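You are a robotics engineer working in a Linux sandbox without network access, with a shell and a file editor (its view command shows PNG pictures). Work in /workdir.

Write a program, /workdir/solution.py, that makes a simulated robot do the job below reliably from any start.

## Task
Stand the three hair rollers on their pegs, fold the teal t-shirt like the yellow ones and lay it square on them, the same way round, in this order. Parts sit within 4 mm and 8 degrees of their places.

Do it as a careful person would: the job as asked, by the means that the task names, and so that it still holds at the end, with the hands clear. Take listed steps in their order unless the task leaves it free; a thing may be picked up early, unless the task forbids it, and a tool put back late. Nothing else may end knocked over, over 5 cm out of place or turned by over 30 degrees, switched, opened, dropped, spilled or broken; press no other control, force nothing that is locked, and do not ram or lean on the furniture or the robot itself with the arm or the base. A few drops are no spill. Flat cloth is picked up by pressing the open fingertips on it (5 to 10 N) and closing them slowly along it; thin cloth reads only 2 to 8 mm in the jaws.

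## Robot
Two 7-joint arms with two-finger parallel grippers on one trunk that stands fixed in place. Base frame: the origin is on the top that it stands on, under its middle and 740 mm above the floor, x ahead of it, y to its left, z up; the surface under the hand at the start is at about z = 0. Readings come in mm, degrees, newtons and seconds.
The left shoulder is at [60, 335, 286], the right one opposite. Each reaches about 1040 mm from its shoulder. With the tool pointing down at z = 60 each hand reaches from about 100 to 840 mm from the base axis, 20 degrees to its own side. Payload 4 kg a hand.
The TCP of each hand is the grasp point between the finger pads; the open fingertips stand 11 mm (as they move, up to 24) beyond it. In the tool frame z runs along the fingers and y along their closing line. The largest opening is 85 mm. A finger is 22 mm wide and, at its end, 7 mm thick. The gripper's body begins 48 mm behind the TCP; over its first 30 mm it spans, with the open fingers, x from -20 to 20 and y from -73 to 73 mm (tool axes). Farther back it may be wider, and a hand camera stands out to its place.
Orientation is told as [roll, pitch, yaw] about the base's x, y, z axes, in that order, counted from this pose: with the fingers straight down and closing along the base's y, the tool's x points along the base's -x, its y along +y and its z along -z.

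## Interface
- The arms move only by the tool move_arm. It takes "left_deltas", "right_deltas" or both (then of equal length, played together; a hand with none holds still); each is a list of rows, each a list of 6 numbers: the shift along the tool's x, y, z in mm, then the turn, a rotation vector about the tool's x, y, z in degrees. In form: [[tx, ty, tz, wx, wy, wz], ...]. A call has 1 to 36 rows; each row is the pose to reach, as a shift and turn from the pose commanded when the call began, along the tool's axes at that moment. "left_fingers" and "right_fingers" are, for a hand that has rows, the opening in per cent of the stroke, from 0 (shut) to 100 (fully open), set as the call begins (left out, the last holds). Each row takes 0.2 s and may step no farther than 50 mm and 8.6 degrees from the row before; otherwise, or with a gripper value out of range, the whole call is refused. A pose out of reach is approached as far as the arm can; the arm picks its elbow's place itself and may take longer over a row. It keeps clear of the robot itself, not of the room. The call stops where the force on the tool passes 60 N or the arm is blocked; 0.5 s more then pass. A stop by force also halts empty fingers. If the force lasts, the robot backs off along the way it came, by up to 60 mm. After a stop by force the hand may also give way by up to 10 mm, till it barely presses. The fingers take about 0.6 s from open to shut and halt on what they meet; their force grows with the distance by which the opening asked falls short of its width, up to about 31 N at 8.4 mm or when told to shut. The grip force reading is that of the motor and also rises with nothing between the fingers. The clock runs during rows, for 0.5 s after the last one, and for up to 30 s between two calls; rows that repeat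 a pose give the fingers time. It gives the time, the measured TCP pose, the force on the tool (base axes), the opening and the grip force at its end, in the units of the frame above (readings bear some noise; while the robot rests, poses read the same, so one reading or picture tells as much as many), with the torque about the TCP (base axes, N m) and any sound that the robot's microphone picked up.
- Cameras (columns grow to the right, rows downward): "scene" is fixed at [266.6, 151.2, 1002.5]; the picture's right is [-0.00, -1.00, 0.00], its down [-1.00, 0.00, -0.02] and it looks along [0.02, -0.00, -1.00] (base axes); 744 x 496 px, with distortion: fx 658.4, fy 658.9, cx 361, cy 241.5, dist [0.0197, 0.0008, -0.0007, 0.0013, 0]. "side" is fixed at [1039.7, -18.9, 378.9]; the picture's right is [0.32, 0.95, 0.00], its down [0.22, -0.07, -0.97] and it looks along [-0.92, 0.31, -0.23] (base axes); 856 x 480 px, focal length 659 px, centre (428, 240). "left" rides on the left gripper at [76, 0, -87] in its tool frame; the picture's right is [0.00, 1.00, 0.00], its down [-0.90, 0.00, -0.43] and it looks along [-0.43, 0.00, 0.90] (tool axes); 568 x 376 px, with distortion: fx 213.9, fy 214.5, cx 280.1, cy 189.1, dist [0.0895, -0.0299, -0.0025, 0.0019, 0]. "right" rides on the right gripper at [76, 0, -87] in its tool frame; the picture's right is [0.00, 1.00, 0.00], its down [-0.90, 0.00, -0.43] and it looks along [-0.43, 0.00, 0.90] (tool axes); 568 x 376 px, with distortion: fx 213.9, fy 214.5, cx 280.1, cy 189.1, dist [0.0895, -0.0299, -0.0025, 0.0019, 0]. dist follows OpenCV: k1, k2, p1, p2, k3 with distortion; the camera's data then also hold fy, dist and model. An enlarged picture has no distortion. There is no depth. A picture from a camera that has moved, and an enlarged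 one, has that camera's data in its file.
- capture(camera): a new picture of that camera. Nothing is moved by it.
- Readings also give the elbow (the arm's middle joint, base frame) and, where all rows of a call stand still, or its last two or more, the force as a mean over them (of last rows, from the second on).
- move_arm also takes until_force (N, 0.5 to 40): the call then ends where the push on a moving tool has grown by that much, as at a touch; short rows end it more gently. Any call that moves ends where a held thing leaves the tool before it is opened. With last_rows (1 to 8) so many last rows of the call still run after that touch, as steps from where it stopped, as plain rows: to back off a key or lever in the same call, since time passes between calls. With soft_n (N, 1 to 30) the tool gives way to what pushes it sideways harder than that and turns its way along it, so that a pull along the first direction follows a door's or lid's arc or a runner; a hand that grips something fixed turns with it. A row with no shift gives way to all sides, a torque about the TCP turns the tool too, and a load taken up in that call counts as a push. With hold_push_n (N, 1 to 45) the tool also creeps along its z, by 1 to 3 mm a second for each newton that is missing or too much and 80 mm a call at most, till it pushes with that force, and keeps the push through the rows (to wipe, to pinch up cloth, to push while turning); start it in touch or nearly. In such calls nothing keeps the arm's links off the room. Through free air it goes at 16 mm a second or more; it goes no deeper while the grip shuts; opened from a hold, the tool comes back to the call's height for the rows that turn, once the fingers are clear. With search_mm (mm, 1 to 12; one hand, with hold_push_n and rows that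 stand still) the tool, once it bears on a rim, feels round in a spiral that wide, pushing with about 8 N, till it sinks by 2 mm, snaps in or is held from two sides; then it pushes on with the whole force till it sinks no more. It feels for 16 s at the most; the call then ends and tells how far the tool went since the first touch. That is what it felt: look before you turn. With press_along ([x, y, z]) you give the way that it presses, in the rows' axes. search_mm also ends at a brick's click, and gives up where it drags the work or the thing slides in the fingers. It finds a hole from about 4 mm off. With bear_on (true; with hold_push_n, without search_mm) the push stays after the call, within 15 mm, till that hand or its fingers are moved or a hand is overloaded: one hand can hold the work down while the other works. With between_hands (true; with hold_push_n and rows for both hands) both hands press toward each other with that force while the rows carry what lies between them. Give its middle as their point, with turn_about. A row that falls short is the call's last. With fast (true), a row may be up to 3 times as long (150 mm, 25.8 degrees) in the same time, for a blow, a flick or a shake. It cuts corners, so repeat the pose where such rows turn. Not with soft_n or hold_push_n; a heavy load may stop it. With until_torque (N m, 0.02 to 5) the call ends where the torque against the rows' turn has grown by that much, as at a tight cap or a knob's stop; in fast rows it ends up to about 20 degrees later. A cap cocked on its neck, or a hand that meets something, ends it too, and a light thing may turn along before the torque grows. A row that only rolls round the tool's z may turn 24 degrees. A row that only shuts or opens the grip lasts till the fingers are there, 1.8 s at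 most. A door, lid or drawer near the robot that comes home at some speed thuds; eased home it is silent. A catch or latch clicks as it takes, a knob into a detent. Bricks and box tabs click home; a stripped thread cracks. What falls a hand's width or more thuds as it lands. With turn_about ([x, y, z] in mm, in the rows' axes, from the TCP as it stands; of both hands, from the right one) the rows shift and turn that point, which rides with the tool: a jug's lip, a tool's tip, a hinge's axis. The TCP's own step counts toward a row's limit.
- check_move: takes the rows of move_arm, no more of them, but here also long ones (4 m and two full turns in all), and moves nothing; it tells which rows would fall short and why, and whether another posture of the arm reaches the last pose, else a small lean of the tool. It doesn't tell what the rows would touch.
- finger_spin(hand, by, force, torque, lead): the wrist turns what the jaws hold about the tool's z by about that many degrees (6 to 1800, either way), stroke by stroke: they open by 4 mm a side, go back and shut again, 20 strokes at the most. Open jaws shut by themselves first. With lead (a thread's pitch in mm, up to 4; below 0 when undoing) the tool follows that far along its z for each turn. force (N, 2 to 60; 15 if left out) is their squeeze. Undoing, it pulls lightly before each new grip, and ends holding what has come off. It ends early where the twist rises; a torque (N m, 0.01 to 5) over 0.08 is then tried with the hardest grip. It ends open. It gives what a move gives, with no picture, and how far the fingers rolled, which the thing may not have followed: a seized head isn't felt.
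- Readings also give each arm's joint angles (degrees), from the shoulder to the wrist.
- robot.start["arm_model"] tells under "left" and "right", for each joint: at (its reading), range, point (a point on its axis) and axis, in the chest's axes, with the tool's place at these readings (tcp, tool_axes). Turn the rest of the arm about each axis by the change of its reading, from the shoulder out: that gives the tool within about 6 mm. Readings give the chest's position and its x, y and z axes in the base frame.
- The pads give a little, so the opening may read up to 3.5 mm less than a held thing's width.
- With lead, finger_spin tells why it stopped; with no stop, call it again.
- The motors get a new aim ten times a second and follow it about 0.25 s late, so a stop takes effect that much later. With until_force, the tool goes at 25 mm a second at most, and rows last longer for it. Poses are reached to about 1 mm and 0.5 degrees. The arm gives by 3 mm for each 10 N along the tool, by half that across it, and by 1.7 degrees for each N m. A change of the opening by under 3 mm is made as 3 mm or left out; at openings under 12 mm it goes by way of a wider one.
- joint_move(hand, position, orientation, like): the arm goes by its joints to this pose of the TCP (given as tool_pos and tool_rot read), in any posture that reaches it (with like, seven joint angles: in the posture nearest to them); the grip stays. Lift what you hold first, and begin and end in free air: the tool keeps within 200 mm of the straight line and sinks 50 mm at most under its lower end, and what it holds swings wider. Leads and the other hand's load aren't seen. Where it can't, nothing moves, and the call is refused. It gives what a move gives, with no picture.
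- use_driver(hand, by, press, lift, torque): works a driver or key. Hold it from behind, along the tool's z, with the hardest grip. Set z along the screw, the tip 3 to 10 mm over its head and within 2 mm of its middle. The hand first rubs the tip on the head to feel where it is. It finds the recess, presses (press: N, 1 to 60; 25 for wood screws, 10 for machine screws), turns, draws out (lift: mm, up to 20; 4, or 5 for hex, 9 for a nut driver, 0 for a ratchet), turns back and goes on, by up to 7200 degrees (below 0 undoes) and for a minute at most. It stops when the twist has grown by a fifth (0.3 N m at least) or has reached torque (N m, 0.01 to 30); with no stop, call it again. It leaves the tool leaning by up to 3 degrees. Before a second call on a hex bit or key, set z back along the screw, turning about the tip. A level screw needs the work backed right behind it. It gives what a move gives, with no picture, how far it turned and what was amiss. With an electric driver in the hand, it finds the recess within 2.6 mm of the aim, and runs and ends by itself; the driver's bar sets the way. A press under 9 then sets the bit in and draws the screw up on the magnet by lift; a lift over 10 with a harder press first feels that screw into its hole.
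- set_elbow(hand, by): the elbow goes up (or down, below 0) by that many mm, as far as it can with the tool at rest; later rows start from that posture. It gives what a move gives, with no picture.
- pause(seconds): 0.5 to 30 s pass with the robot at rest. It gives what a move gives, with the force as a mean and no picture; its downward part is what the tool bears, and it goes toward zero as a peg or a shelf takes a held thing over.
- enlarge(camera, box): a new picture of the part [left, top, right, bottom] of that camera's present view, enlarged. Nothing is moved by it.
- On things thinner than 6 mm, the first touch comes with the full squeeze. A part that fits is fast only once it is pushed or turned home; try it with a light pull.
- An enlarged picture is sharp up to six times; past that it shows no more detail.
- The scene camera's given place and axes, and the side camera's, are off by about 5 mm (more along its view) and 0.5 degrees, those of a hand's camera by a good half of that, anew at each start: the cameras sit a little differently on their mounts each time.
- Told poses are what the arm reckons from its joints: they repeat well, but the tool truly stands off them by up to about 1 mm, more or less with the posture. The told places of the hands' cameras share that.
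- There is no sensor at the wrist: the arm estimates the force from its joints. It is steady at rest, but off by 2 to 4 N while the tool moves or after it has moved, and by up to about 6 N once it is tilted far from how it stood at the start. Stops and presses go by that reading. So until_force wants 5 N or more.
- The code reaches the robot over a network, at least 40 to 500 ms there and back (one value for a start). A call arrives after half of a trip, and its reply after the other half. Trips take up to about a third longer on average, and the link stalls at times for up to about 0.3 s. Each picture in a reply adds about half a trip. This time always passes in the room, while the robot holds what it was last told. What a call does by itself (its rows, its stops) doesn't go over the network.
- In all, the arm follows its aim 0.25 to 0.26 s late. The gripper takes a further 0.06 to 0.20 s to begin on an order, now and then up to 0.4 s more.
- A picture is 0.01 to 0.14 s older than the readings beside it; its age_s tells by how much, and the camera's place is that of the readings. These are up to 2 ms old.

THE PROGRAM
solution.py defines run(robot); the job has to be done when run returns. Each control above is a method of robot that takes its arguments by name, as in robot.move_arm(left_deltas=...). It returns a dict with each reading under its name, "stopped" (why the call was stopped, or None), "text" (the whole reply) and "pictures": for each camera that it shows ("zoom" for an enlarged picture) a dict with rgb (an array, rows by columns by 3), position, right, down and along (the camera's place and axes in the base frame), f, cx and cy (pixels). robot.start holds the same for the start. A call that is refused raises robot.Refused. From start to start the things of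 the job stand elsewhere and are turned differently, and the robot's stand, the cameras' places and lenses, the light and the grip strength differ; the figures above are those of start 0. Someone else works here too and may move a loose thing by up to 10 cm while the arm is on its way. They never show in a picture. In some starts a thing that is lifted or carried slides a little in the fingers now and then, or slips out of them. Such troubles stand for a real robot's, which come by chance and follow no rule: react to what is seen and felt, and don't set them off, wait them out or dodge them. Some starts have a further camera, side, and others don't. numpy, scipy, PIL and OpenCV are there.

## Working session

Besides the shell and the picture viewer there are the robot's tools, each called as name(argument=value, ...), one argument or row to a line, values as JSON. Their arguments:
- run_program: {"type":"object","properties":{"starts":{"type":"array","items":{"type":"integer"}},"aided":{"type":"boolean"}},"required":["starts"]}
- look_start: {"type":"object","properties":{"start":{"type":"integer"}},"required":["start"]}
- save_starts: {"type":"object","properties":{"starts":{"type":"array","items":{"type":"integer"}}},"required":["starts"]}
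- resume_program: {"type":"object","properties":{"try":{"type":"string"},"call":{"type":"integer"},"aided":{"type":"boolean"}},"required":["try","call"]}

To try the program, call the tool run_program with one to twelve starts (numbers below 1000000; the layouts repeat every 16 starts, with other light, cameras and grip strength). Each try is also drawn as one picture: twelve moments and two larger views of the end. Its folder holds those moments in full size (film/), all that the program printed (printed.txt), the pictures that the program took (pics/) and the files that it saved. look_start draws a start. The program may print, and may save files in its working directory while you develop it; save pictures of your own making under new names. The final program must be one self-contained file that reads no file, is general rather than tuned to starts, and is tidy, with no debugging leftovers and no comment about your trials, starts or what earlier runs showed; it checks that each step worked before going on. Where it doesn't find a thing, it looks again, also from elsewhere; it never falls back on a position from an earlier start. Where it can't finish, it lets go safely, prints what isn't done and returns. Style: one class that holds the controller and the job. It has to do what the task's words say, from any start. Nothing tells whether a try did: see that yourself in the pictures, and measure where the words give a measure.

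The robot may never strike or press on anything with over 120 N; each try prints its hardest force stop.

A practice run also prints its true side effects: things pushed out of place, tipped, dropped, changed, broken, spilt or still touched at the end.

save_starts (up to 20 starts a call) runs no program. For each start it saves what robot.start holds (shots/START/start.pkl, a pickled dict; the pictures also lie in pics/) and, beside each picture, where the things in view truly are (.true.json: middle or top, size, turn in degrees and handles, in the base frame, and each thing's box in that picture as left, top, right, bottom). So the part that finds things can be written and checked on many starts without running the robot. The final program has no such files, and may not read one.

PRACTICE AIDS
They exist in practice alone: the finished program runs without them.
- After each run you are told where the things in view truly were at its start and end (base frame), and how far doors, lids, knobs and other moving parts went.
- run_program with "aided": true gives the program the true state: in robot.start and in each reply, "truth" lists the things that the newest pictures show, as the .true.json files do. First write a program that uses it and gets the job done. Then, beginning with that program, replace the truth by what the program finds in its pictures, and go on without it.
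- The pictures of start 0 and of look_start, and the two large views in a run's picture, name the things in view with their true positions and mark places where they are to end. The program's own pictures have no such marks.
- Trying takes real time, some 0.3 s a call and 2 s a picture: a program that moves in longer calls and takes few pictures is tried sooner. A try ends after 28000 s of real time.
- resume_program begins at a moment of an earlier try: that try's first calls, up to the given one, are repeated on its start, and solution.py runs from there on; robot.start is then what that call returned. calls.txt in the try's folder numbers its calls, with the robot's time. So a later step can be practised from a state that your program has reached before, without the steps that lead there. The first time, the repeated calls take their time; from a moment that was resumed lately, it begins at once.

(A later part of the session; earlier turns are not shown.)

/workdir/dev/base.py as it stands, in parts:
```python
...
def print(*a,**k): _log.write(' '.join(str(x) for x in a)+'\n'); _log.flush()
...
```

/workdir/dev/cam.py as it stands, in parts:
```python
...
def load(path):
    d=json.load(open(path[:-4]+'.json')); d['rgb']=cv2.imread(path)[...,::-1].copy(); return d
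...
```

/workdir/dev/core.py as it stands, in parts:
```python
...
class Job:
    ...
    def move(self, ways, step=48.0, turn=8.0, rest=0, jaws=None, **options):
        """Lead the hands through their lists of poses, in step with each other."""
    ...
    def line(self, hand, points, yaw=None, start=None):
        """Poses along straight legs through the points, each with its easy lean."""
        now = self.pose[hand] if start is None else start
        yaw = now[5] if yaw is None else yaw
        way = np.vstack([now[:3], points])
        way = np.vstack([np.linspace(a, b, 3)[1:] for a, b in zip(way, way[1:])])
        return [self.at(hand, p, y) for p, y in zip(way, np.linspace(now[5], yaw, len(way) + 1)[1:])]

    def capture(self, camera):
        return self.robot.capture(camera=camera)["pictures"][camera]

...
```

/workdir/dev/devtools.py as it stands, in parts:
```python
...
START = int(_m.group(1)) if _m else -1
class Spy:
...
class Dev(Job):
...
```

```bash
cd /workdir; cat dev/devtools.py; echo ------; cat dev/x_unfold.py; echo ------; cat dev/sheet.py; echo -----; cat dev/cam.py
```

```text
import os, time, pickle, re
_log = open('log.txt', 'a')
def log(*a):
    _log.write(' '.join(str(np.round(x, 1).tolist()) if isinstance(x, np.ndarray) else str(x) for x in a) + '\n'); _log.flush()
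_m = re.search(r'start(\d+)', os.getcwd())
START = int(_m.group(1)) if _m else -1
class Spy:
    def __init__(s, robot):
        s.r = robot; s.start = robot.start; s.Refused = robot.Refused; s.n = 0; s.truth = None; s.t = robot.start.get('time', 0); s.things = {}
    def __getattr__(s, name):
        def call(**k):
            t = time.time(); L = getattr(s.r, name)(**k); s.n += 1
            for x in L.get('truth', []) or []:
                if 'teal' in x['name']: s.truth = x
            if 'time' in L:
                hs = [h for h in HANDS if h + '_deltas' in k or k.get('hand') == h]
                n = len(k[hs[0] + '_deltas']) if name == 'move_arm' else 0
                I = lambda v: ','.join('%.0f' % a for a in v)
                log('#%d %s n=%d t=%.1f dt=%.1f real=%.0f' % (s.n, name[:4], n, L['time'], L['time'] - s.t, time.time() - t),
                    *['%s %s F%s w%.1f E%s J%s' % (h[0].upper(), I(L[h + '_tool_pos']), I(L[h + '_contact_force']), L[h + '_grip_width'], I(L[h + '_elbow'][:2]), I(L[h + '_joint angles'])) for h in hs],
                    (L['stopped'] or '')[:110], *[l[:400] for l in L['text'].split('\n') if re.search('hardest|sound|heard|short|reach', l)])
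                s.t = L['time']
            else:
                log('#%d %s %s' % (s.n, name, k.get('camera', '')), *([np.array(s.truth['own_corners'], int), np.array(s.truth['neck'], int), s.truth['lies_open']] if s.truth and name == 'capture' else []))
            return L
        return call
class Dev(Job):
    k = 0
    def show(self, rgb, mask=None, marks=(), lines=(), name=''):
        im = np.ascontiguousarray(rgb[..., ::-1]); self.k += 1
        tr = self.robot.truth
        with open('v%02d.pkl' % self.k, 'wb') as f: pickle.dump(dict(rgb=rgb, mask=mask, truth=tr, call=self.robot.n), f)
        px = lambda p: (int((p[1] - MAP_Y[0]) / CELL), int((p[0] - MAP_X[0]) / CELL))
        if mask is not None:
            cv2.drawContours(im, cv2.findContours(mask.astype(np.uint8), cv2.RETR_LIST, cv2.CHAIN_APPROX_NONE)[0], -1, (255, 255, 255), 1)
        if tr:
            for p, c in zip(tr['own_corners'] + [tr['neck']], [(0, 0, 255), (0, 140, 255), (255, 0, 0), (255, 200, 0), (255, 0, 255)]):
                cv2.circle(im, px(p), 4, c, -1 if p[2] < 70 else 1)
        for p in marks: cv2.drawMarker(im, px(p), (0, 255, 0), cv2.MARKER_CROSS, 10, 1)
        for l in lines: cv2.polylines(im, [np.array([px(p) for p in l])], True, (0, 255, 255), 1)
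        im = np.ascontiguousarray(im[::-1, ::-1])
        cv2.imwrite('v%02d.png' % self.k, im)
        log('view', self.k, name)
------
L, R = HANDS
F = dict(step=110, turn=22); M = dict(step=80, turn=16)
def hang_lay(j, h, p):
    o = OTHER[h]
    a, b = (np.array([330, 40.]), np.array([530, 340.])) if h == L else (np.array([390, 230.]), np.array([310, -130.]))
    view = [450, 280, 330] if o == L else [400, -40, 350]
    park = [450, 480, 380] if o == L else [360, -280, 380]
    j.move({h: j.line(h, [[*p, 250], [*a, 610]], j.near_yaw(h, 0, 1, -220 if h == L else -130)), o: j.line(o, [[*j.pose[o][:2], 330], park], -180)}, **M)
    j.capture(o)
    top = j.pose[h]; low = j.at(h, [*a, 510])
    j.move({h: [low, top, top, low, top]}, step=140, turn=25, rest=1)
    j.capture(o)
    j.move({h: j.line(h, [[*a, 560], [*b, 230]]), o: j.line(o, [park, view], -180)}, step=48)
    m = j.see_shirt(o)
    p, d = j.tip(m, unit(a - b), 16)
    j.pinch({o: (*p, j.near_yaw(o, d, want=-200 if o == L else -130))})
    return p
def let_go(j, h):
    j.move({h: [j.pose[h] + [0, 0, k, 0, 0, 0] for k in (1, 2, 3)]}, jaws={h: 70})
def run(robot):
    j = Dev(Spy(robot))
    j.move({L: j.line(L, [[430, 200, 450]], -180), R: j.line(R, [[370, -250, 400]], -180)}, **F)
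    m = j.see_shirt(L); j.colours(R, j.capture(R))
    P = GRID[m]; c = P.mean(0); d = unit(P[np.linalg.norm(P - c, axis=1).argmax()] - c)
    p, a = j.tip(m, d, 20)
    j.pinch({L: (*p, j.near_yaw(L, a, want=-200))})
    p = hang_lay(j, L, p); let_go(j, L)
    p = hang_lay(j, R, p)
    j.move({L: j.line(L, [[*p, 200], [350, 390, 450]], -230), R: j.line(R, [[*j.pose[R][:2], 300], [350, -110, 450]], -130)}, **M)
    j.move({L: j.line(L, [[350, 430, 450]]), R: j.line(R, [[350, -150, 450]])}, until_force=6)
    log('span', dist(j.pose[L][:3], j.pose[R][:3]))
    j.move({L: j.line(L, [[290, 400, 350], [530, 390, 110], [530, 370, 60]]), R: j.line(R, [[290, -120, 350], [530, -110, 130], [530, -110, 130]])}, step=45)
    let_go(j, L)
    j.move({L: j.line(L, [[530, 370, 200], [440, 230, 400]], -180)}, **F)
    m = j.see_shirt(L)
    p, d = j.tip(m, np.array([-1., 0]), 16)
    j.pinch({L: (*p, j.near_yaw(L, d, want=-230))})
    ev, eu, o = along(15), along(105), np.array([90., 115.])
    yl, yr = j.pose[L][5], j.pose[R][5]
    j.move({L: j.line(L, [[*p, 200], [420, 260, 480]], -200), R: j.line(R, [[500, -110, 250], [350, -100, 430]], -130)}, **M)
    P = lambda u, v, z: [*(o + u * eu + v * ev), z]
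    j.move({L: j.line(L, [P(-200, 390, 540)], -150), R: j.line(R, [P(-180, 13, 440)], -130)}, step=60, turn=12, rest=2)
    j.capture('side'); j.capture('scene')
    j.move({L: j.line(L, [P(-180, 390, 450), P(135, 390, 160)]), R: j.line(R, [P(-170, 13, 350), P(115, 13, 65)])}, step=35)
    j.capture('side'); j.see_shirt('scene')
    j.move({L: j.line(L, [P(50, 390, 130), P(-35, 390, 35)]), R: j.line(R, [P(90, 13, 65), P(58, 13, 30)])}, step=25)
    j.move({h: [j.pose[h] + [0, 0, k, 0, 0, 0] for k in (1, 2, 3)] + [j.pose[h] + [0, 0, 100, 0, 0, 0]] for h in HANDS}, jaws={L: 50, R: 50})
    j.move({L: j.line(L, [[*j.pose[L][:2], 250], [400, 150, 500]], -180), R: j.line(R, [[200, 50, 250], [330, -280, 380]], -180)}, **F)
    j.see_shirt(L); j.capture('side'); j.capture('scene')
------
import sys,glob,cv2,numpy as np,os
# sheet.py RUN views(comma or 'all' or negative) [starts] [scale] [cols]
run=sys.argv[1]; views=sys.argv[2]; starts=sys.argv[3].split(',') if len(sys.argv)>3 and sys.argv[3]!='-' else None
sc=float(sys.argv[4]) if len(sys.argv)>4 else 0.8; cols=int(sys.argv[5]) if len(sys.argv)>5 else 4
ims=[]
for d in sorted(glob.glob(f'/workdir/runs/{run}_*start*'),key=lambda d:int(''.join(c for c in d.split('start')[1].split('_')[0] if c.isdigit()))):
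    s=d.split('start')[1].split('_')[0]
    if starts and s not in starts: continue
    fs=sorted(glob.glob(d+'/v[0-9]*.png'))
    if views!='all':
        sel=[]
        for v in views.split(','):
            if ':' in v: a,b=v.split(':'); sel+=fs[int(a)-1 if int(a)>0 else int(a):int(b) if b else None]
            else:
                i=int(v)-1 if int(v)>0 else int(v); sel.append(fs[i] if -len(fs)<=i<len(fs) else None)
        fs=sel
    for f in fs:
        im=cv2.imread(f) if f else np.zeros((460,660,3),np.uint8)
        if im.shape[:2]==(460,660): im=im[100:410,130:540] if int(s)%16!=8 else im[40:350,40:450]
        else: im=cv2.resize(im,(410,310))
        im=np.clip(im*(130/max(np.percentile(im[...,1],85),40)),0,255).astype(np.uint8)
        im=cv2.resize(im,None,fx=sc,fy=sc,interpolation=cv2.INTER_AREA if sc<1 else cv2.INTER_CUBIC)
        cv2.putText(im,f's{s} {os.path.basename(f)[:-4] if f else ""}',(3,14),0,0.5,(255,255,255),1); ims.append(im)
while len(ims)%cols: ims.append(ims[0]*0)
cv2.imwrite('/tmp/a.png',np.vstack([np.hstack(ims[i:i+cols]) for i in range(0,len(ims),cols)]))
-----
import numpy as np, cv2, json, pickle
def load(path):
    d=json.load(open(path[:-4]+'.json')); d['rgb']=cv2.imread(path)[...,::-1].copy(); return d
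def project(c,P):
    P=np.asarray(P,float)-np.array(c['position'])
    z=P@np.array(c['along']); ok=z>1; z=np.where(ok,z,1)
    x=P@np.array(c['right'])/z; y=P@np.array(c['down'])/z
    r2=x*x+y*y
    if 'dist' in c:
        k1,k2,p1,p2,k3=c['dist']; g=1+k1*r2+k2*r2*r2+k3*r2**3
        x,y=x*g+2*p1*x*y+p2*(r2+2*x*x),y*g+p1*(r2+2*y*y)+2*p2*x*y
    uv=np.stack([c['f']*x+c['cx'],c.get('fy',c['f'])*y+c['cy']],-1)
    uv[~(ok&(r2<2.6))]=-1e4
    return uv
def ortho(c,x0=-400,x1=800,y0=-700,y1=900,s=2.,z=0,grid=True):
    X,Y=np.meshgrid(np.arange(x1,x0,-s),np.arange(y1,y0,-s),indexing='ij')
    uv=project(c,np.stack([X,Y,X*0+z],-1)).astype(np.float32)
    im=cv2.remap(c['rgb'],uv[...,0],uv[...,1],cv2.INTER_LINEAR)[...,::-1].copy()
    if grid:
        for x in range(-1000,1000,100):
            for y in range(-1000,1000,100):
                cv2.circle(im,(int((y1-y)/s),int((x1-x)/s)),2 if x and y else 3,(0,0,255) if x and y else (255,0,0),-1)
    return im
```

```bash
cd /workdir; cat dev/core.py dev/devtools.py dev/x_unfold.py > solution.py; ls shots/0 shots/0/pics; python3 -c "
import json;d=json.load(open('shots/0/pics/'+sorted(__import__('os').listdir('shots/0/pics'))[-1]));print(json.dumps(d)[:3000])"
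```

```text
shots/0:
pics
start.pkl

shots/0/pics:
000_left.json
000_left.png
000_left.true.json
000_right.json
000_right.png
000_right.true.json
000_scene.json
000_scene.png
000_scene.true.json
000_side.json
000_side.png
000_side.true.json
{"time_s": 0.0, "things": [{"name": "roller stand", "centre": [284.0, 369.0, 39.0], "size": [70.0, 165.0, 62.0], "yaw": 103.0, "tilt": 0, "foot_top_z": [8.0, 70.0], "box": [466, 304, 583, 385]}, {"name": "hair roller", "centre": [413.0, 363.0, 39.0], "size": [30.0, 28.0, 62.0], "yaw": 103.0, "tilt": 0, "foot_top_z": [8.0, 70.0], "box": [551, 347, 581, 407]}, {"name": "hair roller", "centre": [429.0, 440.0, 39.0], "size": [30.0, 28.0, 62.0], "yaw": 103.0, "tilt": 0, "foot_top_z": [8.0, 70.0], "box": [617, 344, 646, 402]}, {"name": "hair roller", "centre": [484.0, 393.0, 39.0], "size": [30.0, 28.0, 62.0], "yaw": 103.0, "tilt": 0, "foot_top_z": [8.0, 70.0], "box": [607, 368, 641, 433]}, {"name": "teal t-shirt", "centre": [335.0, 81.0, 35.0], "corners": [[432.0, 79.0, 34.0], [318.0, 204.0, 5.0], [221.0, 111.0, 3.0], [387.0, -4.0, 61.0]], "top_z": 104.0, "own_corners": [[360.0, 21.0, 1.0], [313.0, 72.0, 1.0], [347.0, 187.0, 2.0], [375.0, 105.0, 1.0]], "lies_open": 0.17, "neck": [356.0, 96.0, 78.0], "box": [237, 333, 415, 449]}, {"name": "roller board", "centre": [354.0, 386.0, 4.0], "size": [140.0, 320.0, 8.0], "yaw": 103.0, "tilt": 0, "foot_top_z": [0.0, 8.0], "box": [443, 334, 700, 458]}, {"name": "folded yellow t-shirt", "centre": [375.0, -175.0, 39.0], "size": [215.0, 244.0, 21.0], "yaw": 73.0, "tilt": 0, "foot_top_z": [29.0, 49.0], "box": [0, 386, 193, 480]}, {"name": "folded yellow t-shirt", "centre": [365.0, -175.0, 18.0], "size": [215.0, 244.0, 21.0], "yaw": 70.0, "tilt": 0, "foot_top_z": [6.0, 30.0], "box": [138, 408, 194, 480]},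 {"name": "linen board", "centre": [369.0, -176.0, 4.0], "size": [220.0, 270.0, 8.0], "yaw": 72.0, "tilt": 0, "foot_top_z": [0.0, 8.0], "box": [150, 402, 216, 480]}]}
```

View /workdir/start0/pics/000_scene.png

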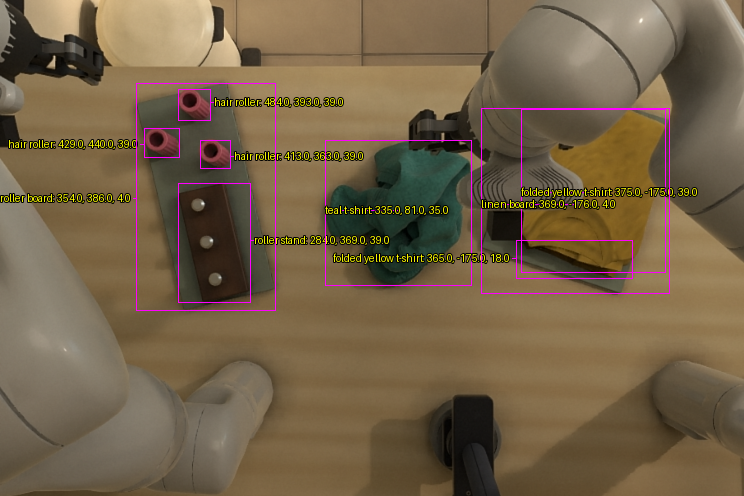

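View /workdir/start0/pics/000_side.png

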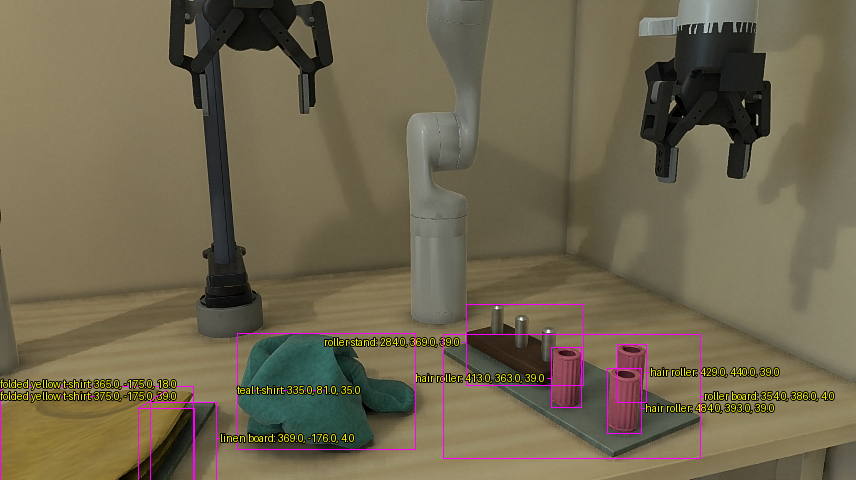

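```bash
cd /workdir; sed -i 's/np.array(\[90., 115.\])/np.array([100., 95.])/' dev/x_unfold.py; cat dev/core.py dev/devtools.py dev/x_unfold.py > solution.py
```

```text
(no output)
```

run_program(
  starts=[0,1,3,5,7,13],
  aided=true,
)

```text
start 0: the program ran to its end; ended at 83 s after 47 calls; force stops 1, the hardest at 60 N; side effects: none; picture: runs/008_start0/film.png
truly, at the start (base frame, mm): roller stand middle [284.0, 369.0, 39.0], turned 103.0 degrees; hair roller middle [413.0, 363.0, 39.0], turned 103.0 degrees; hair roller middle [429.0, 440.0, 39.0], turned 103.0 degrees; hair roller middle [484.0, 393.0, 39.0], turned 103.0 degrees; teal t-shirt middle [335.0, 81.0, 35.0], its own corners (two of the hem, then the upper outer ends) [[360.0, 21.0, 1.0], [313.0, 72.0, 1.0], [347.0, 187.0, 2.0], [375.0, 105.0, 1.0]], the middle of its top edge [356.0, 96.0, 78.0], 17% lying open; roller board middle [354.0, 386.0, 4.0], turned 103.0 degrees; folded yellow t-shirt middle [375.0, -175.0, 39.0], turned 73.0 degrees; folded yellow t-shirt middle [365.0, -175.0, 18.0], turned 70.0 degrees; linen board middle [369.0, -176.0, 4.0], turned 72.0 degrees
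truly, at the end (base frame, mm): roller stand middle [284.0, 369.0, 39.0], turned 103.0 degrees; hair roller middle [413.0, 363.0, 39.0], turned 103.0 degrees; hair roller middle [429.0, 440.0, 39.0], turned 103.0 degrees; hair roller middle [484.0, 393.0, 39.0], turned 103.0 degrees; teal t-shirt middle [288.0, 35.0, 14.0], its own corners (two of the hem, then the upper outer ends) [[73.0, 138.0, 7.0], [178.0, -5.0, 2.0], [512.0, 23.0, 9.0], [287.0, 29.0, 1.0]], the middle of its top edge [420.0, 70.0, 8.0], 34% lying open; folded yellow t-shirt middle [375.0, -175.0, 39.0], turned 73.0 degrees; folded yellow t-shirt middle [365.0, -175.0, 18.0], turned 70.0 degrees; linen board middle [369.0, -176.0, 4.0], turned 72.0 degrees

start 1: the program ran to its end; ended at 89 s after 47 calls; force stops 2, the hardest at 62 N; side effects: none; picture: runs/008_start1/film.png
truly, at the start (base frame, mm): roller stand middle [256.0, 392.0, 39.0], turned 95.0 degrees; hair roller middle [383.0, 367.0, 39.0], turned 95.0 degrees; hair roller middle [410.0, 441.0, 39.0], turned 95.0 degrees; hair roller middle [458.0, 387.0, 39.0], turned 95.0 degrees; teal t-shirt middle [318.0, 93.0, 36.0], its own corners (two of the hem, then the upper outer ends) [[391.0, 89.0, 3.0], [306.0, 72.0, 20.0], [303.0, 194.0, 1.0], [372.0, 16.0, 1.0]], the middle of its top edge [225.0, 141.0, 3.0], 16% lying open; roller board middle [328.0, 398.0, 4.0], turned 95.0 degrees; folded yellow t-shirt middle [334.0, -246.0, 39.0], turned 99.0 degrees; folded yellow t-shirt middle [322.0, -259.0, 18.0], turned 97.0 degrees
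truly, at the end (base frame, mm): roller stand middle [256.0, 392.0, 39.0], turned 95.0 degrees; hair roller middle [383.0, 367.0, 39.0], turned 95.0 degrees; hair roller middle [410.0, 441.0, 39.0], turned 95.0 degrees; hair roller middle [458.0, 387.0, 39.0], turned 95.0 degrees; teal t-shirt middle [471.0, -47.0, -12.0], its own corners (two of the hem, then the upper outer ends) [[569.0, -43.0, -4.0], [555.0, -119.0, -172.0], [579.0, -32.0, -141.0], [209.0, 7.0, 3.0]], the middle of its top edge [440.0, 73.0, 2.0], 33% lying open; folded yellow t-shirt middle [334.0, -246.0, 39.0], turned 99.0 degrees; folded yellow t-shirt middle [322.0, -259.0, 18.0], turned 97.0 degrees; linen board middle [329.0, -250.0, 4.0], turned 98.0 degrees; roller board middle [328.0, 398.0, 4.0], turned 95.0 degrees

start 3: the program ran to its end; ended at 90 s after 47 calls; force stops 1, the hardest at 66 N; side effects: none; picture: runs/008_start3/film.png
truly, at the start (base frame, mm): roller stand middle [297.0, 423.0, 39.0], turned 93.0 degrees; hair roller middle [423.0, 396.0, 39.0], turned 93.0 degrees; hair roller middle [452.0, 468.0, 39.0], turned 93.0 degrees; hair roller middle [498.0, 413.0, 39.0], turned 93.0 degrees; teal t-shirt middle [309.0, 119.0, 35.0], its own corners (two of the hem, then the upper outer ends) [[284.0, 179.0, 1.0], [331.0, 128.0, 1.0], [297.0, 13.0, 2.0], [269.0, 94.0, 1.0]], the middle of its top edge [288.0, 104.0, 78.0], 17% lying open; roller board middle [369.0, 427.0, 4.0], turned 93.0 degrees; folded yellow t-shirt middle [337.0, -259.0, 39.0], turned 79.0 degrees
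truly, at the end (base frame, mm): roller stand middle [297.0, 423.0, 39.0], turned 93.0 degrees; hair roller middle [423.0, 396.0, 39.0], turned 93.0 degrees; hair roller middle [452.0, 468.0, 39.0], turned 93.0 degrees; hair roller middle [498.0, 414.0, 39.0], turned 94.0 degrees; teal t-shirt middle [373.0, 91.0, 11.0], its own corners (two of the hem, then the upper outer ends) [[318.0, 193.0, 6.0], [123.0, 120.0, 14.0], [472.0, 90.0, 1.0], [546.0, -12.0, 11.0]], the middle of its top edge [560.0, 91.0, -14.0], 35% lying open; folded yellow t-shirt middle [337.0, -259.0, 39.0], turned 79.0 degrees; folded yellow t-shirt middle [327.0, -255.0, 18.0], turned 76.0 degrees; linen board middle [331.0, -260.0, 4.0], turned 78.0 degrees

start 5: the program ran to its end; ended at 97 s after 47 calls; force stops 1, the hardest at 60 N; side effects: wrap tee on the floor; picture: runs/008_start5/film.png
truly, at the start (base frame, mm): roller stand middle [241.0, 437.0, 39.0], turned 80.0 degrees; hair roller middle [357.0, 382.0, 39.0], turned 80.0 degrees; hair roller middle [402.0, 446.0, 39.0], turned 80.0 degrees; hair roller middle [434.0, 382.0, 39.0], turned 80.0 degrees; teal t-shirt middle [309.0, 119.0, 35.0], its own corners (two of the hem, then the upper outer ends) [[284.0, 179.0, 1.0], [331.0, 128.0, 1.0], [297.0, 13.0, 2.0], [269.0, 94.0, 1.0]], the middle of its top edge [288.0, 104.0, 78.0], 17% lying open; folded yellow t-shirt middle [323.0, -187.0, 39.0], turned 82.0 degrees; roller board middle [312.0, 425.0, 4.0], turned 80.0 degrees; folded yellow t-shirt middle [314.0, -183.0, 18.0], turned 80.0 degrees; linen board middle [318.0, -189.0, 4.0], turned 81.0 degrees
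truly, at the end (base frame, mm): roller stand middle [241.0, 437.0, 39.0], turned 80.0 degrees; hair roller middle [357.0, 382.0, 39.0], turned 80.0 degrees; hair roller middle [402.0, 446.0, 39.0], turned 80.0 degrees; hair roller middle [434.0, 382.0, 39.0], turned 80.0 degrees; folded yellow t-shirt middle [323.0, -187.0, 39.0], turned 82.0 degrees; folded yellow t-shirt middle [314.0, -183.0, 18.0], turned 80.0 degrees; linen board middle [318.0, -189.0, 4.0], turned 81.0 degrees

start 7: the program ran to its end; ended at 84 s after 47 calls; force stops 1, the hardest at 60 N; side effects: none; picture: runs/008_start7/film.png
truly, at the start (base frame, mm): roller stand middle [276.0, 382.0, 39.0], turned 98.0 degrees; hair roller middle [404.0, 364.0, 39.0], turned 98.0 degrees; hair roller middle [427.0, 439.0, 39.0], turned 98.0 degrees; hair roller middle [477.0, 388.0, 39.0], turned 98.0 degrees; teal t-shirt middle [326.0, 107.0, 36.0], its own corners (two of the hem, then the upper outer ends) [[253.0, 111.0, 3.0], [338.0, 128.0, 20.0], [342.0, 6.0, 1.0], [272.0, 184.0, 1.0]], the middle of its top edge [419.0, 59.0, 3.0], 17% lying open; folded yellow t-shirt middle [377.0, -179.0, 39.0], turned 108.0 degrees; folded yellow t-shirt middle [367.0, -192.0, 18.0], turned 105.0 degrees; linen board middle [372.0, -183.0, 4.0], turned 106.0 degrees; roller board middle [348.0, 392.0, 4.0], turned 98.0 degrees
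truly, at the end (base frame, mm): roller stand middle [272.0, 389.0, 39.0], turned 99.0 degrees; hair roller middle [345.0, 347.0, 22.0], turned 103.0 degrees; hair roller middle [419.0, 449.0, 39.0], turned 98.0 degrees; hair roller middle [469.0, 400.0, 39.0], turned 99.0 degrees; teal t-shirt middle [339.0, 162.0, 10.0], its own corners (two of the hem, then the upper outer ends) [[91.0, 128.0, 2.0], [333.0, 57.0, 14.0], [491.0, 161.0, 10.0], [310.0, -16.0, 1.0]], the middle of its top edge [508.0, 172.0, 2.0], 45% lying open; folded yellow t-shirt middle [377.0, -179.0, 39.0], turned 108.0 degrees; folded yellow t-shirt middle [367.0, -192.0, 18.0], turned 105.0 degrees; linen board middle [372.0, -183.0, 4.0], turned 106.0 degrees

start 13: the program ran to its end; ended at 99 s after 47 calls; force stops 0; side effects: none; picture: runs/008_start13/film.png
truly, at the start (base frame, mm): roller stand middle [292.0, 404.0, 39.0], turned 101.0 degrees; hair roller middle [420.0, 393.0, 39.0], turned 101.0 degrees; hair roller middle [439.0, 469.0, 39.0], turned 101.0 degrees; hair roller middle [493.0, 421.0, 39.0], turned 101.0 degrees; teal t-shirt middle [326.0, 107.0, 36.0], its own corners (two of the hem, then the upper outer ends) [[253.0, 111.0, 3.0], [338.0, 128.0, 20.0], [342.0, 6.0, 1.0], [272.0, 184.0, 1.0]], the middle of its top edge [419.0, 59.0, 3.0], 17% lying open; roller board middle [363.0, 418.0, 4.0], turned 101.0 degrees; folded yellow t-shirt middle [329.0, -271.0, 39.0], turned 118.0 degrees; folded yellow t-shirt middle [322.0, -279.0, 18.0], turned 116.0 degrees; linen board middle [325.0, -276.0, 4.0], turned 117.0 degrees
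truly, at the end (base frame, mm): roller stand middle [292.0, 404.0, 39.0], turned 101.0 degrees; hair roller middle [420.0, 393.0, 39.0], turned 101.0 degrees; hair roller middle [439.0, 469.0, 39.0], turned 101.0 degrees; hair roller middle [493.0, 421.0, 39.0], turned 101.0 degrees; teal t-shirt middle [177.0, 1.0, 19.0], its own corners (two of the hem, then the upper outer ends) [[76.0, 139.0, 20.0], [132.0, -53.0, 61.0], [314.0, -77.0, 5.0], [135.0, -16.0, 1.0]], the middle of its top edge [267.0, -58.0, 13.0], 28% lying open; folded yellow t-shirt middle [329.0, -271.0, 39.0], turned 118.0 degrees; folded yellow t-shirt middle [322.0, -279.0, 18.0], turned 116.0 degrees; linen board middle [325.0, -276.0, 4.0], turned 117.0 degrees
```

```bash
cd /workdir; python3 dev/sheet.py 008 all - 0.75 6; cut -c1-230 runs/008_start3/log.txt
```

```text
#1 move n=10 t=3.4 dt=3.4 real=2 L 430,199,450 F-2,4,0 w85.1 E146,332 J3,12,-22,68,5,100,-24 R 370,-250,400 F1,-0,1 w85.1 E97,-300 J47,6,37,85,-3,98,-10 
#2 capture left [[284, 179, 1], [331, 128, 1], [297, 13, 2], [269, 94, 1]] [288, 104, 78] 0.17
view 1 
#3 capture right [[284, 179, 1], [331, 128, 1], [297, 13, 2], [269, 94, 1]] [288, 104, 78] 0.17
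#4 move n=5 t=7.1 dt=3.7 real=6 L 232,183,45 F-1,-2,1 w35.7 E251,247 J25,30,-20,138,24,24,-21 
#5 move n=2 t=8.2 dt=1.1 real=8 L 233,183,28 F-2,-0,14 w36.5 E266,227 J28,33,-17,138,27,21,-23 
#6 move n=6 t=11.3 dt=3.1 real=22 L 234,182,29 F-0,1,8 w4.2 E266,230 J27,33,-17,138,26,21,-23 
#7 move n=16 t=15.7 dt=4.4 real=33 L 291,98,465 F-1,1,0 w3.0 E72,326 J43,2,-1,76,-1,101,-176 R 363,-268,361 F1,-2,-0 w85.1 E98,-299 J48,6,41,92,-3,92,-6  left hand out of reach, approached as far as the arm can: row 13 (row 13: jo
#8 capture right [[285, 112, 71], [241, 59, 64], [283, 159, 206], [316, 104, 224]] [322, 130, 400] 0.12
#9 move n=6 t=18.2 dt=2.5 real=15 L 291,97,466 F-2,1,-0 w3.0 E69,324 J67,1,23,77,-1,101,-176 
#10 capture right [[261, 115, 65], [258, 61, 55], [194, 153, 210], [301, 97, 219]] [306, 133, 392] 0.1
#11 move n=16 t=24.5 dt=6.3 real=32 L 530,341,232 F-1,1,0 w3.0 E266,191 J36,36,63,89,-32,75,-100 R 400,-40,349 F1,-0,-0 w85.1 E136,-205 J61,20,31,77,-10,86,-31 
#12 capture right [[396, 170, 9], [383, 125, 12], [374, 317, 6], [527, 255, 9]] [527, 371, 155] 0.26
view 2 
#13 move n=5 t=26.9 dt=2.4 real=9 R 338,134,44 F1,-2,-0 w36.5 E184,-39 J68,48,16,85,-16,49,-12 
#14 move n=2 t=28.1 dt=1.2 real=5 R 339,135,25 F1,-1,5 w36.5 E188,-32 J68,50,15,86,-16,46,-12 
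#15 move n=6 t=30.4 dt=2.3 real=13 R 338,135,26 F3,-2,2 w3.0 E188,-33 J68,50,15,86,-16,46,-12 
#16 move n=3 t=32.6 dt=2.2 real=16 L 531,341,234 F-0,2,0 w69.9 E266,191 J36,35,63,89,-32,75,-100 
#17 move n=13 t=36.1 dt=3.5 real=26 L 449,481,381 F-0,-0,0 w69.9 E161,348 J-7,14,19,77,-5,89,26 R 391,230,608 F-2,1,-1 w2.7 E162,-206 J53,23,-15,39,10,74,113 
#18 capture left [[369, 287, 359], [396, 263, 558], [373, 210, 206], [475, 245, 116]] [362, 241, 91] 0.11
#19 move n=6 t=38.5 dt=2.4 real=13 R 390,229,613 F-4,-2,2 w2.7 E160,-205 J53,22,-14,38,8,75,113 
#20 capture left [[377, 300, 354], [396, 262, 554], [326, 225, 205], [423, 191, 107]] [340, 262, 87] 0.11
#21 move n=14 t=42.6 dt=4.1 real=23 L 450,280,330 F-1,2,2 w69.9 E142,315 J14,11,9,90,-1,79,-6 R 311,-131,230 F1,-0,1 w2.7 E111,-310 J27,8,-13,114,2,59,135 
#22 capture left [[287, 35, 45], [302, -110, 178], [263, 92, 1], [419, 172, 1]] [333, 250, 2] 0.3
view 3 
#23 move n=7 t=46.1 dt=3.5 real=18 L 316,263,45 F0,0,2 w36.1 E262,337 J-0,29,-19,138,32,18,42 
#24 move n=2 t=47.3 dt=1.2 real=7 L 316,263,25 F-3,1,5 w36.1 E287,321 J4,33,-15,138,35,14,39 
#25 move n=6 t=54.2 dt=6.9 real=40 L 317,263,27 F-0,0,2 w7.2 E286,327 J2,33,-16,138,34,15,40 
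#26 move n=8 t=57.1 dt=2.9 real=23 L 350,390,451 F1,0,1 w4.2 E47,329 J-28,-1,-16,81,-1,100,63 R 350,-109,450 F1,-1,0 w2.7 E70,-246 J90,11,68,74,-10,101,25 
#27 move n=2 t=58.9 dt=1.8 real=11 L 351,406,451 F-2,-1,-0 w4.2 E49,330 J-30,-1,-14,81,-0,100,66 R 350,-126,449 F2,0,0 w2.7 E70,-256 J89,9,67,75,-9,101,26 stopped in row 2 (left hand): the force on the tool changed by as much as w
span 532.3024516193777
#28 move n=14 t=62.6 dt=3.7 real=25 L 529,372,60 F-2,0,3 w4.2 E325,394 J-12,40,-11,100,12,41,45 R 530,-111,130 F0,-1,1 w2.7 E250,-96 J52,45,49,87,-36,64,54 
#29 move n=3 t=64.8 dt=2.2 real=17 L 528,372,63 F-1,1,0 w69.9 E323,394 J-13,40,-11,100,11,41,45 
#30 move n=6 t=66.7 dt=1.9 real=13 L 439,230,399 F-2,2,1 w69.9 E138,323 J9,11,-7,78,2,92,-16 
#31 capture left [[576, -46, -126], [540, -112, 75], [556, -61, -277], [526, -125, -381]] [600, -40, -393] 0.1
view 4 
#32 move n=7 t=68.9 dt=2.2 real=10 L 506,-19,224 F-4,8,5 w36.1 E278,187 J34,38,-6,67,4,74,-62  left hand out of reach, approached as far as the arm can: row 4 (row 4: the arm would meet the other arm; short by 7.0 mm and 0.0 degre
#33 move n=21 t=69.9 dt=1.0 real=6 L 506,-19,223 F-3,8,6 w36.1 E277,190 J34,38,-7,68,4,73,-62  left hand out of reach, approached as far as the arm can: row 1 (row 1: the arm would meet the other arm; short by 12.0 mm and 1.0 degr
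#34 move n=6 t=72.3 dt=2.4 real=13 L 506,-19,224 F-2,4,3 w0.0 E278,187 J34,38,-7,67,4,74,-62 
#35 move n=10 t=73.1 dt=0.8 real=5 L 506,-20,224 F-2,2,2 w0.0 E278,187 J34,38,-7,67,4,74,-62 R 532,-113,130 F2,-1,-0 w2.7 E254,-100 J51,45,48,87,-36,64,55 stopped in row 1 (left hand): the arm was blocked (hand on the other arm); 
#36 move n=12 t=75.0 dt=1.9 real=15 L 428,16,344 F-4,9,22 w0.0 E227,215 J36,29,-7,62,2,95,-60 R 432,-89,223 F7,-10,-19 w2.7 E177,-127 J62,33,53,90,-30,78,45 stopped in row 5 (left hand): the arm was blocked (hand on the other arm)
#37 capture side [[532, 19, 12], [433, -92, 167], [545, -24, -151], [542, -124, -261]] [552, 4, -265] 0.13
#38 capture scene [[531, 19, 10], [433, -92, 167], [550, -23, -151], [533, -112, -262]] [574, 3, -264] 0.14
#39 move n=24 t=77.1 dt=2.1 real=11 L 422,26,366 F5,9,10 w0.0 E215,228 J35,26,-8,62,2,96,-58 R 401,-72,236 F-5,-12,-8 w2.7 E156,-142 J65,29,54,93,-32,78,43 stopped in row 3 (right hand): the force on the tool passed its limit at 6
#40 capture side [[497, 14, 5], [404, -73, 181], [539, -24, -123], [537, -121, -230]] [546, -1, -236] 0.15
#41 capture scene [[497, 14, 5], [404, -73, 181], [545, -24, -125], [548, -111, -232]] [565, 0, -237] 0.15
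view 5 
#42 move n=24 t=84.6 dt=7.5 real=47 L 476,162,33 F-1,1,3 w0.0 E322,235 J21,42,-2,104,3,36,-40 R 99,152,30 F-1,-0,4 w2.7 E16,-30 J100,46,22,98,-24,42,-17  hardest press of base, trunk or arm so far: 43 N stops so far: 3, the hardes
#43 move n=6 t=86.7 dt=2.1 real=13 L 479,160,133 F-0,0,2 w50.5 E266,257 J21,31,-2,99,2,51,-40 R 99,154,128 F1,-2,0 w50.2 E10,-79 J102,37,27,93,-19,56,-21  hardest press of base, trunk or arm so far: 43 N stops so far: 3, the harde
#44 move n=6 t=88.9 dt=2.2 real=2 L 398,142,499 F-1,1,1 w50.5 E107,316 J23,7,-8,64,2,101,-30 R 333,-273,389 F2,-1,1 w50.2 E93,-276 J66,8,63,89,-4,102,-3  hardest press of base, trunk or arm so far: 43 N stops so far: 3, the hardes
#45 capture left [[318, 193, 6], [123, 120, 14], [472, 90, 1], [546, -12, 11]] [560, 91, -14] 0.35
view 6 
#46 capture side [[318, 193, 6], [123, 120, 14], [472, 90, 1], [546, -12, 11]] [560, 91, -14] 0.35
#47 capture scene [[318, 193, 6], [123, 120, 14], [472, 90, 1], [546, -12, 11]] [560, 91, -14] 0.35
```

View /tmp/a.png

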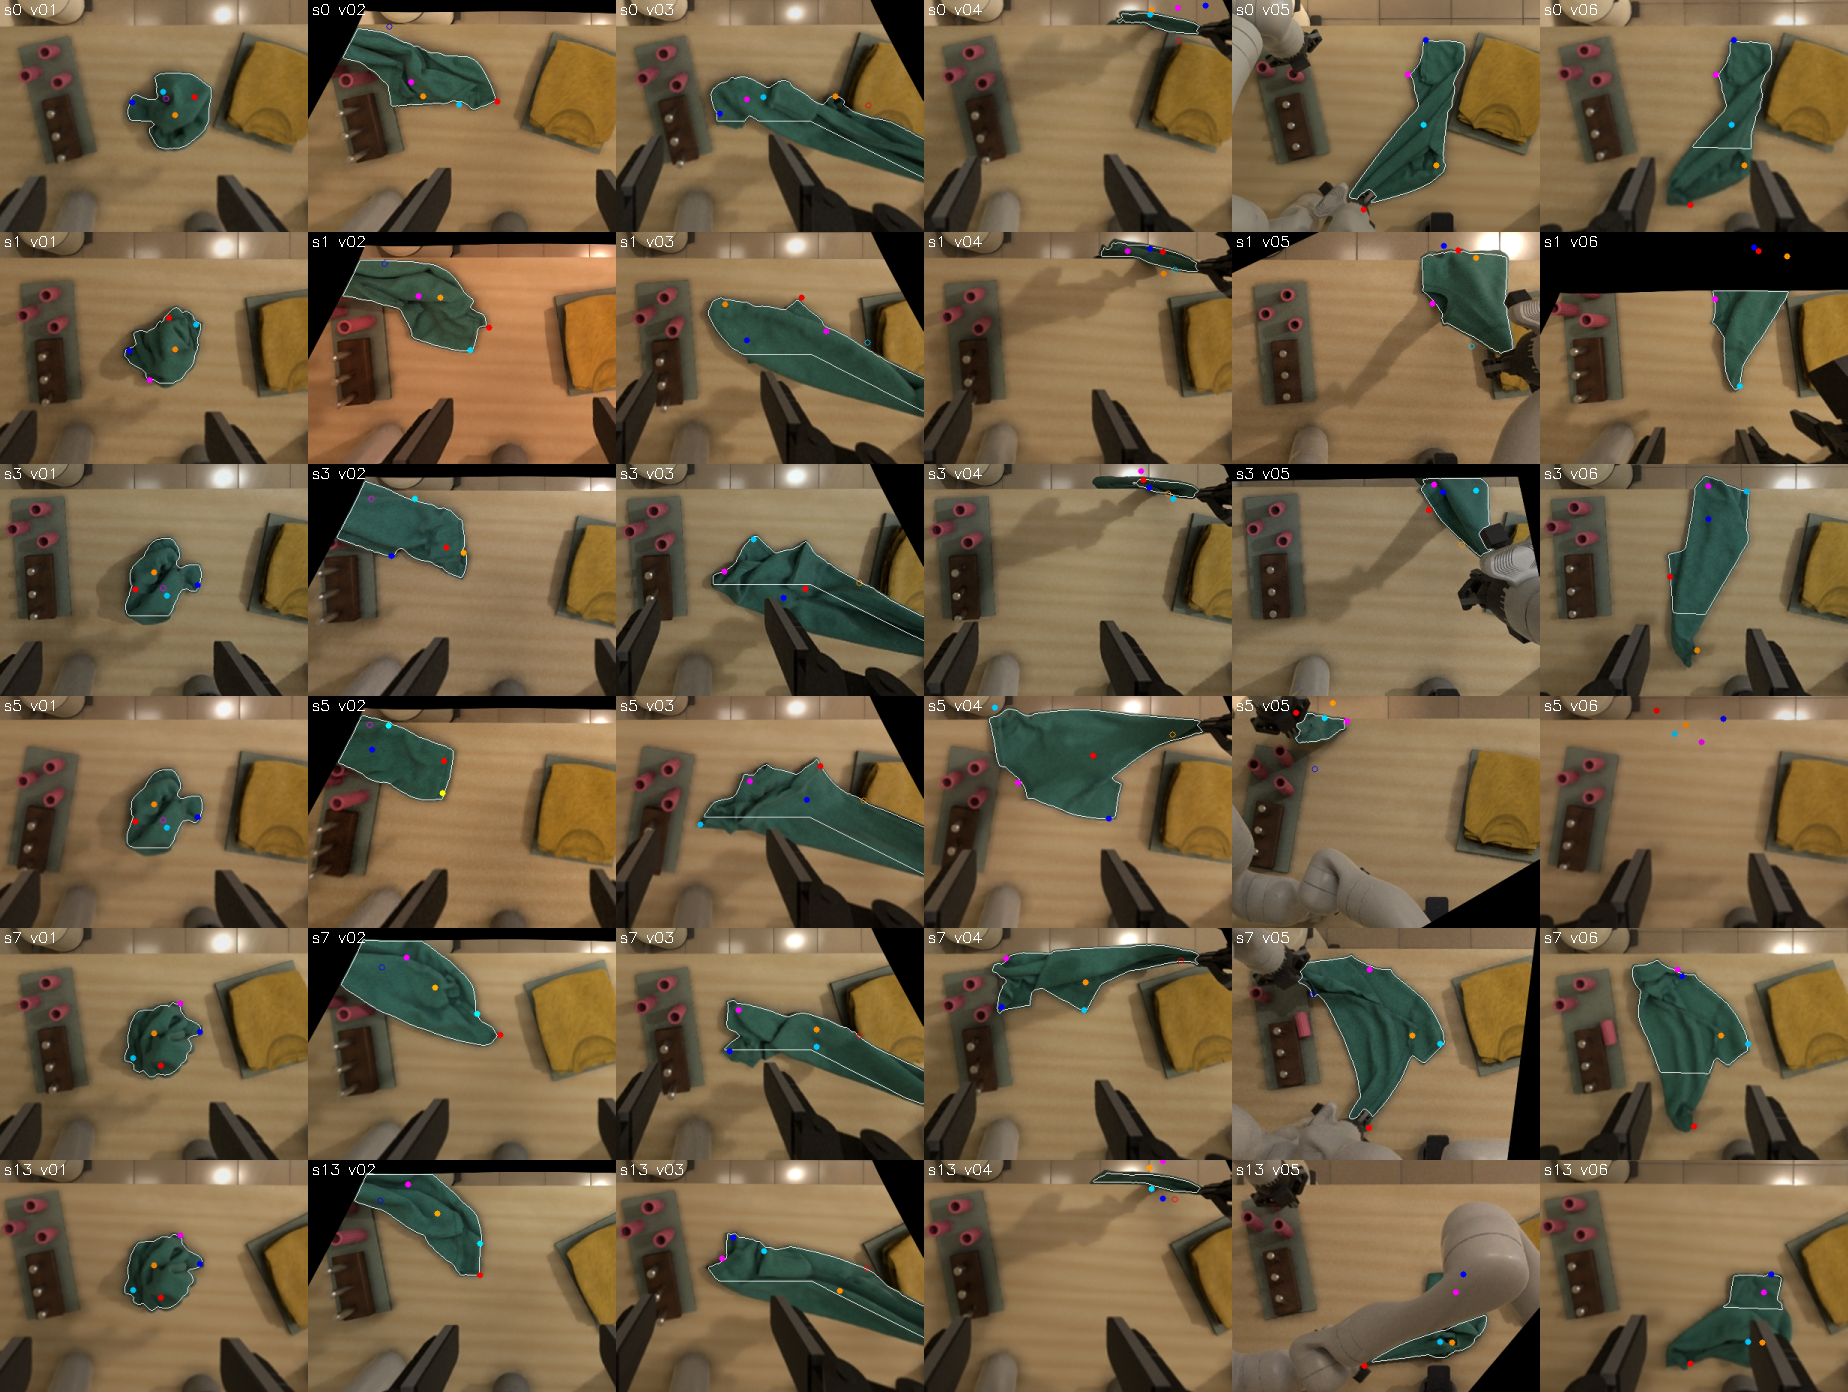

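```bash
cd /workdir; cat > /tmp/x.py <<'EOF'

def run(robot):
    j = Dev(Spy(robot))
    L = 'left' if START % 16 != 8 else 'right'
    tr = j.robot.capture(camera='scene')['truth']
    import json
    th = json.load(open('/workdir/shots/%d/pics/000_scene.true.json' % (START % 16)))['things']
    for c in ('left', 'right', 'side'):
        try: th += json.load(open('/workdir/shots/%d/pics/000_%s.true.json' % (START % 16, c)))['things']
        except Exception: pass
    st = [t for t in th if t['name'] == 'roller stand'][0]['centre']
    ro = [t for t in th if t['name'] == 'hair roller'][0]['centre']
    for p, z in ((ro, 330), (ro, 140), (st, 200), (st, 140)):
        j.move({L: j.line(L, [[*p[:2], z]], -180)}, step=110, turn=22, rest=1)
        j.capture(L)
        j.robot.enlarge(camera=L, box=[170, 60, 390, 206])
EOF
cat dev/core.py dev/devtools.py /tmp/x.py > solution.py
```

```text
(no output)
```

run_program(
  starts=[0,5],
  aided=true,
)

```text
start 0: the program ran to its end; ended at 10 s after 13 calls; force stops 0; side effects: none; picture: runs/009_start0/film.png
truly, at the start (base frame, mm): roller stand middle [284.0, 369.0, 39.0], turned 103.0 degrees; hair roller middle [413.0, 363.0, 39.0], turned 103.0 degrees; hair roller middle [429.0, 440.0, 39.0], turned 103.0 degrees; hair roller middle [484.0, 393.0, 39.0], turned 103.0 degrees; teal t-shirt middle [335.0, 81.0, 35.0], its own corners (two of the hem, then the upper outer ends) [[360.0, 21.0, 1.0], [313.0, 72.0, 1.0], [347.0, 187.0, 2.0], [375.0, 105.0, 1.0]], the middle of its top edge [356.0, 96.0, 78.0], 17% lying open; roller board middle [354.0, 386.0, 4.0], turned 103.0 degrees; folded yellow t-shirt middle [375.0, -175.0, 39.0], turned 73.0 degrees; folded yellow t-shirt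 middle [365.0, -175.0, 18.0], turned 70.0 degrees; linen board middle [369.0, -176.0, 4.0], turned 72.0 degrees
truly, at the end (base frame, mm): roller stand middle [284.0, 369.0, 39.0], turned 103.0 degrees; hair roller middle [413.0, 363.0, 39.0], turned 103.0 degrees; hair roller middle [429.0, 440.0, 39.0], turned 103.0 degrees; hair roller middle [484.0, 393.0, 39.0], turned 103.0 degrees; teal t-shirt middle [335.0, 81.0, 35.0], its own corners (two of the hem, then the upper outer ends) [[360.0, 21.0, 1.0], [313.0, 72.0, 1.0], [347.0, 187.0, 2.0], [375.0, 105.0, 1.0]], the middle of its top edge [356.0, 96.0, 78.0], 17% lying open; roller board middle [354.0, 386.0, 4.0], turned 103.0 degrees; folded yellow t-shirt middle [375.0, -175.0, 39.0], turned 73.0 degrees; folded yellow t-shirt middle [365.0, -175.0, 18.0], turned 70.0 degrees; linen board middle [369.0, -176.0, 4.0], turned 72.0 degrees

start 5: the program ran to its end; ended at 12 s after 13 calls; force stops 0; side effects: none; picture: runs/009_start5/film.png
truly, at the start (base frame, mm): roller stand middle [241.0, 437.0, 39.0], turned 80.0 degrees; hair roller middle [357.0, 382.0, 39.0], turned 80.0 degrees; hair roller middle [402.0, 446.0, 39.0], turned 80.0 degrees; hair roller middle [434.0, 382.0, 39.0], turned 80.0 degrees; teal t-shirt middle [309.0, 119.0, 35.0], its own corners (two of the hem, then the upper outer ends) [[284.0, 179.0, 1.0], [331.0, 128.0, 1.0], [297.0, 13.0, 2.0], [269.0, 94.0, 1.0]], the middle of its top edge [288.0, 104.0, 78.0], 17% lying open; folded yellow t-shirt middle [323.0, -187.0, 39.0], turned 82.0 degrees; roller board middle [312.0, 425.0, 4.0], turned 80.0 degrees; folded yellow t-shirt middle [314.0, -183.0, 18.0], turned 80.0 degrees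; linen board middle [318.0, -189.0, 4.0], turned 81.0 degrees
truly, at the end (base frame, mm): roller stand middle [241.0, 437.0, 39.0], turned 80.0 degrees; hair roller middle [357.0, 382.0, 39.0], turned 80.0 degrees; hair roller middle [402.0, 446.0, 39.0], turned 80.0 degrees; hair roller middle [434.0, 382.0, 39.0], turned 80.0 degrees; teal t-shirt middle [309.0, 119.0, 35.0], its own corners (two of the hem, then the upper outer ends) [[284.0, 179.0, 1.0], [331.0, 128.0, 1.0], [297.0, 13.0, 2.0], [269.0, 94.0, 1.0]], the middle of its top edge [288.0, 104.0, 78.0], 17% lying open; roller board middle [312.0, 425.0, 4.0], turned 80.0 degrees; folded yellow t-shirt middle [323.0, -187.0, 39.0], turned 82.0 degrees; folded yellow t-shirt middle [314.0, -183.0, 18.0], turned 80.0 degrees; linen board middle [318.0, -189.0, 4.0], turned 81.0 degrees
```

```bash
cd /workdir; ls runs/009_start0/pics; cut -c1-200 runs/009_start5/log.txt | grep move; python3 -c "
import cv2,glob,numpy as np
r=[]
for s in (0,5):
    fs=sorted(glob.glob(f'runs/009_start{s}/pics/*zoom*.png')); r.append(np.hstack([cv2.resize(cv2.imread(f),(480,318)) for f in fs]))
cv2.imwrite('/tmp/a.png',np.vstack(r))"
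```

```text
000_left.json
000_left.png
000_right.json
000_right.png
000_scene.json
000_scene.png
000_side.json
000_side.png
001_scene.json
001_scene.png
003_left.json
003_left.png
004_zoom.json
004_zoom.png
007_left.json
007_left.png
008_zoom.json
008_zoom.png
010_left.json
010_left.png
011_zoom.json
011_zoom.png
013_left.json
013_left.png
014_zoom.json
014_zoom.png
#2 move n=11 t=3.8 dt=3.8 real=3 L 357,382,331 F0,-1,-0 w85.2 E103,457 J-67,19,-76,95,16,89,-11 
#5 move n=3 t=6.3 dt=2.5 real=2 L 357,382,140 F-0,-1,-2 w85.2 E159,534 J-62,34,-72,125,42,52,-36 
#8 move n=3 t=8.6 dt=2.3 real=1 L 242,437,200 F-0,-1,-0 w85.2 E35,564 J-93,35,-90,122,29,74,-13 
#11 move n=3 t=10.8 dt=2.2 real=1 L 241,437,141 F-1,1,1 w85.2 E29,557 J-95,34,-89,137,42,54,-23 
```

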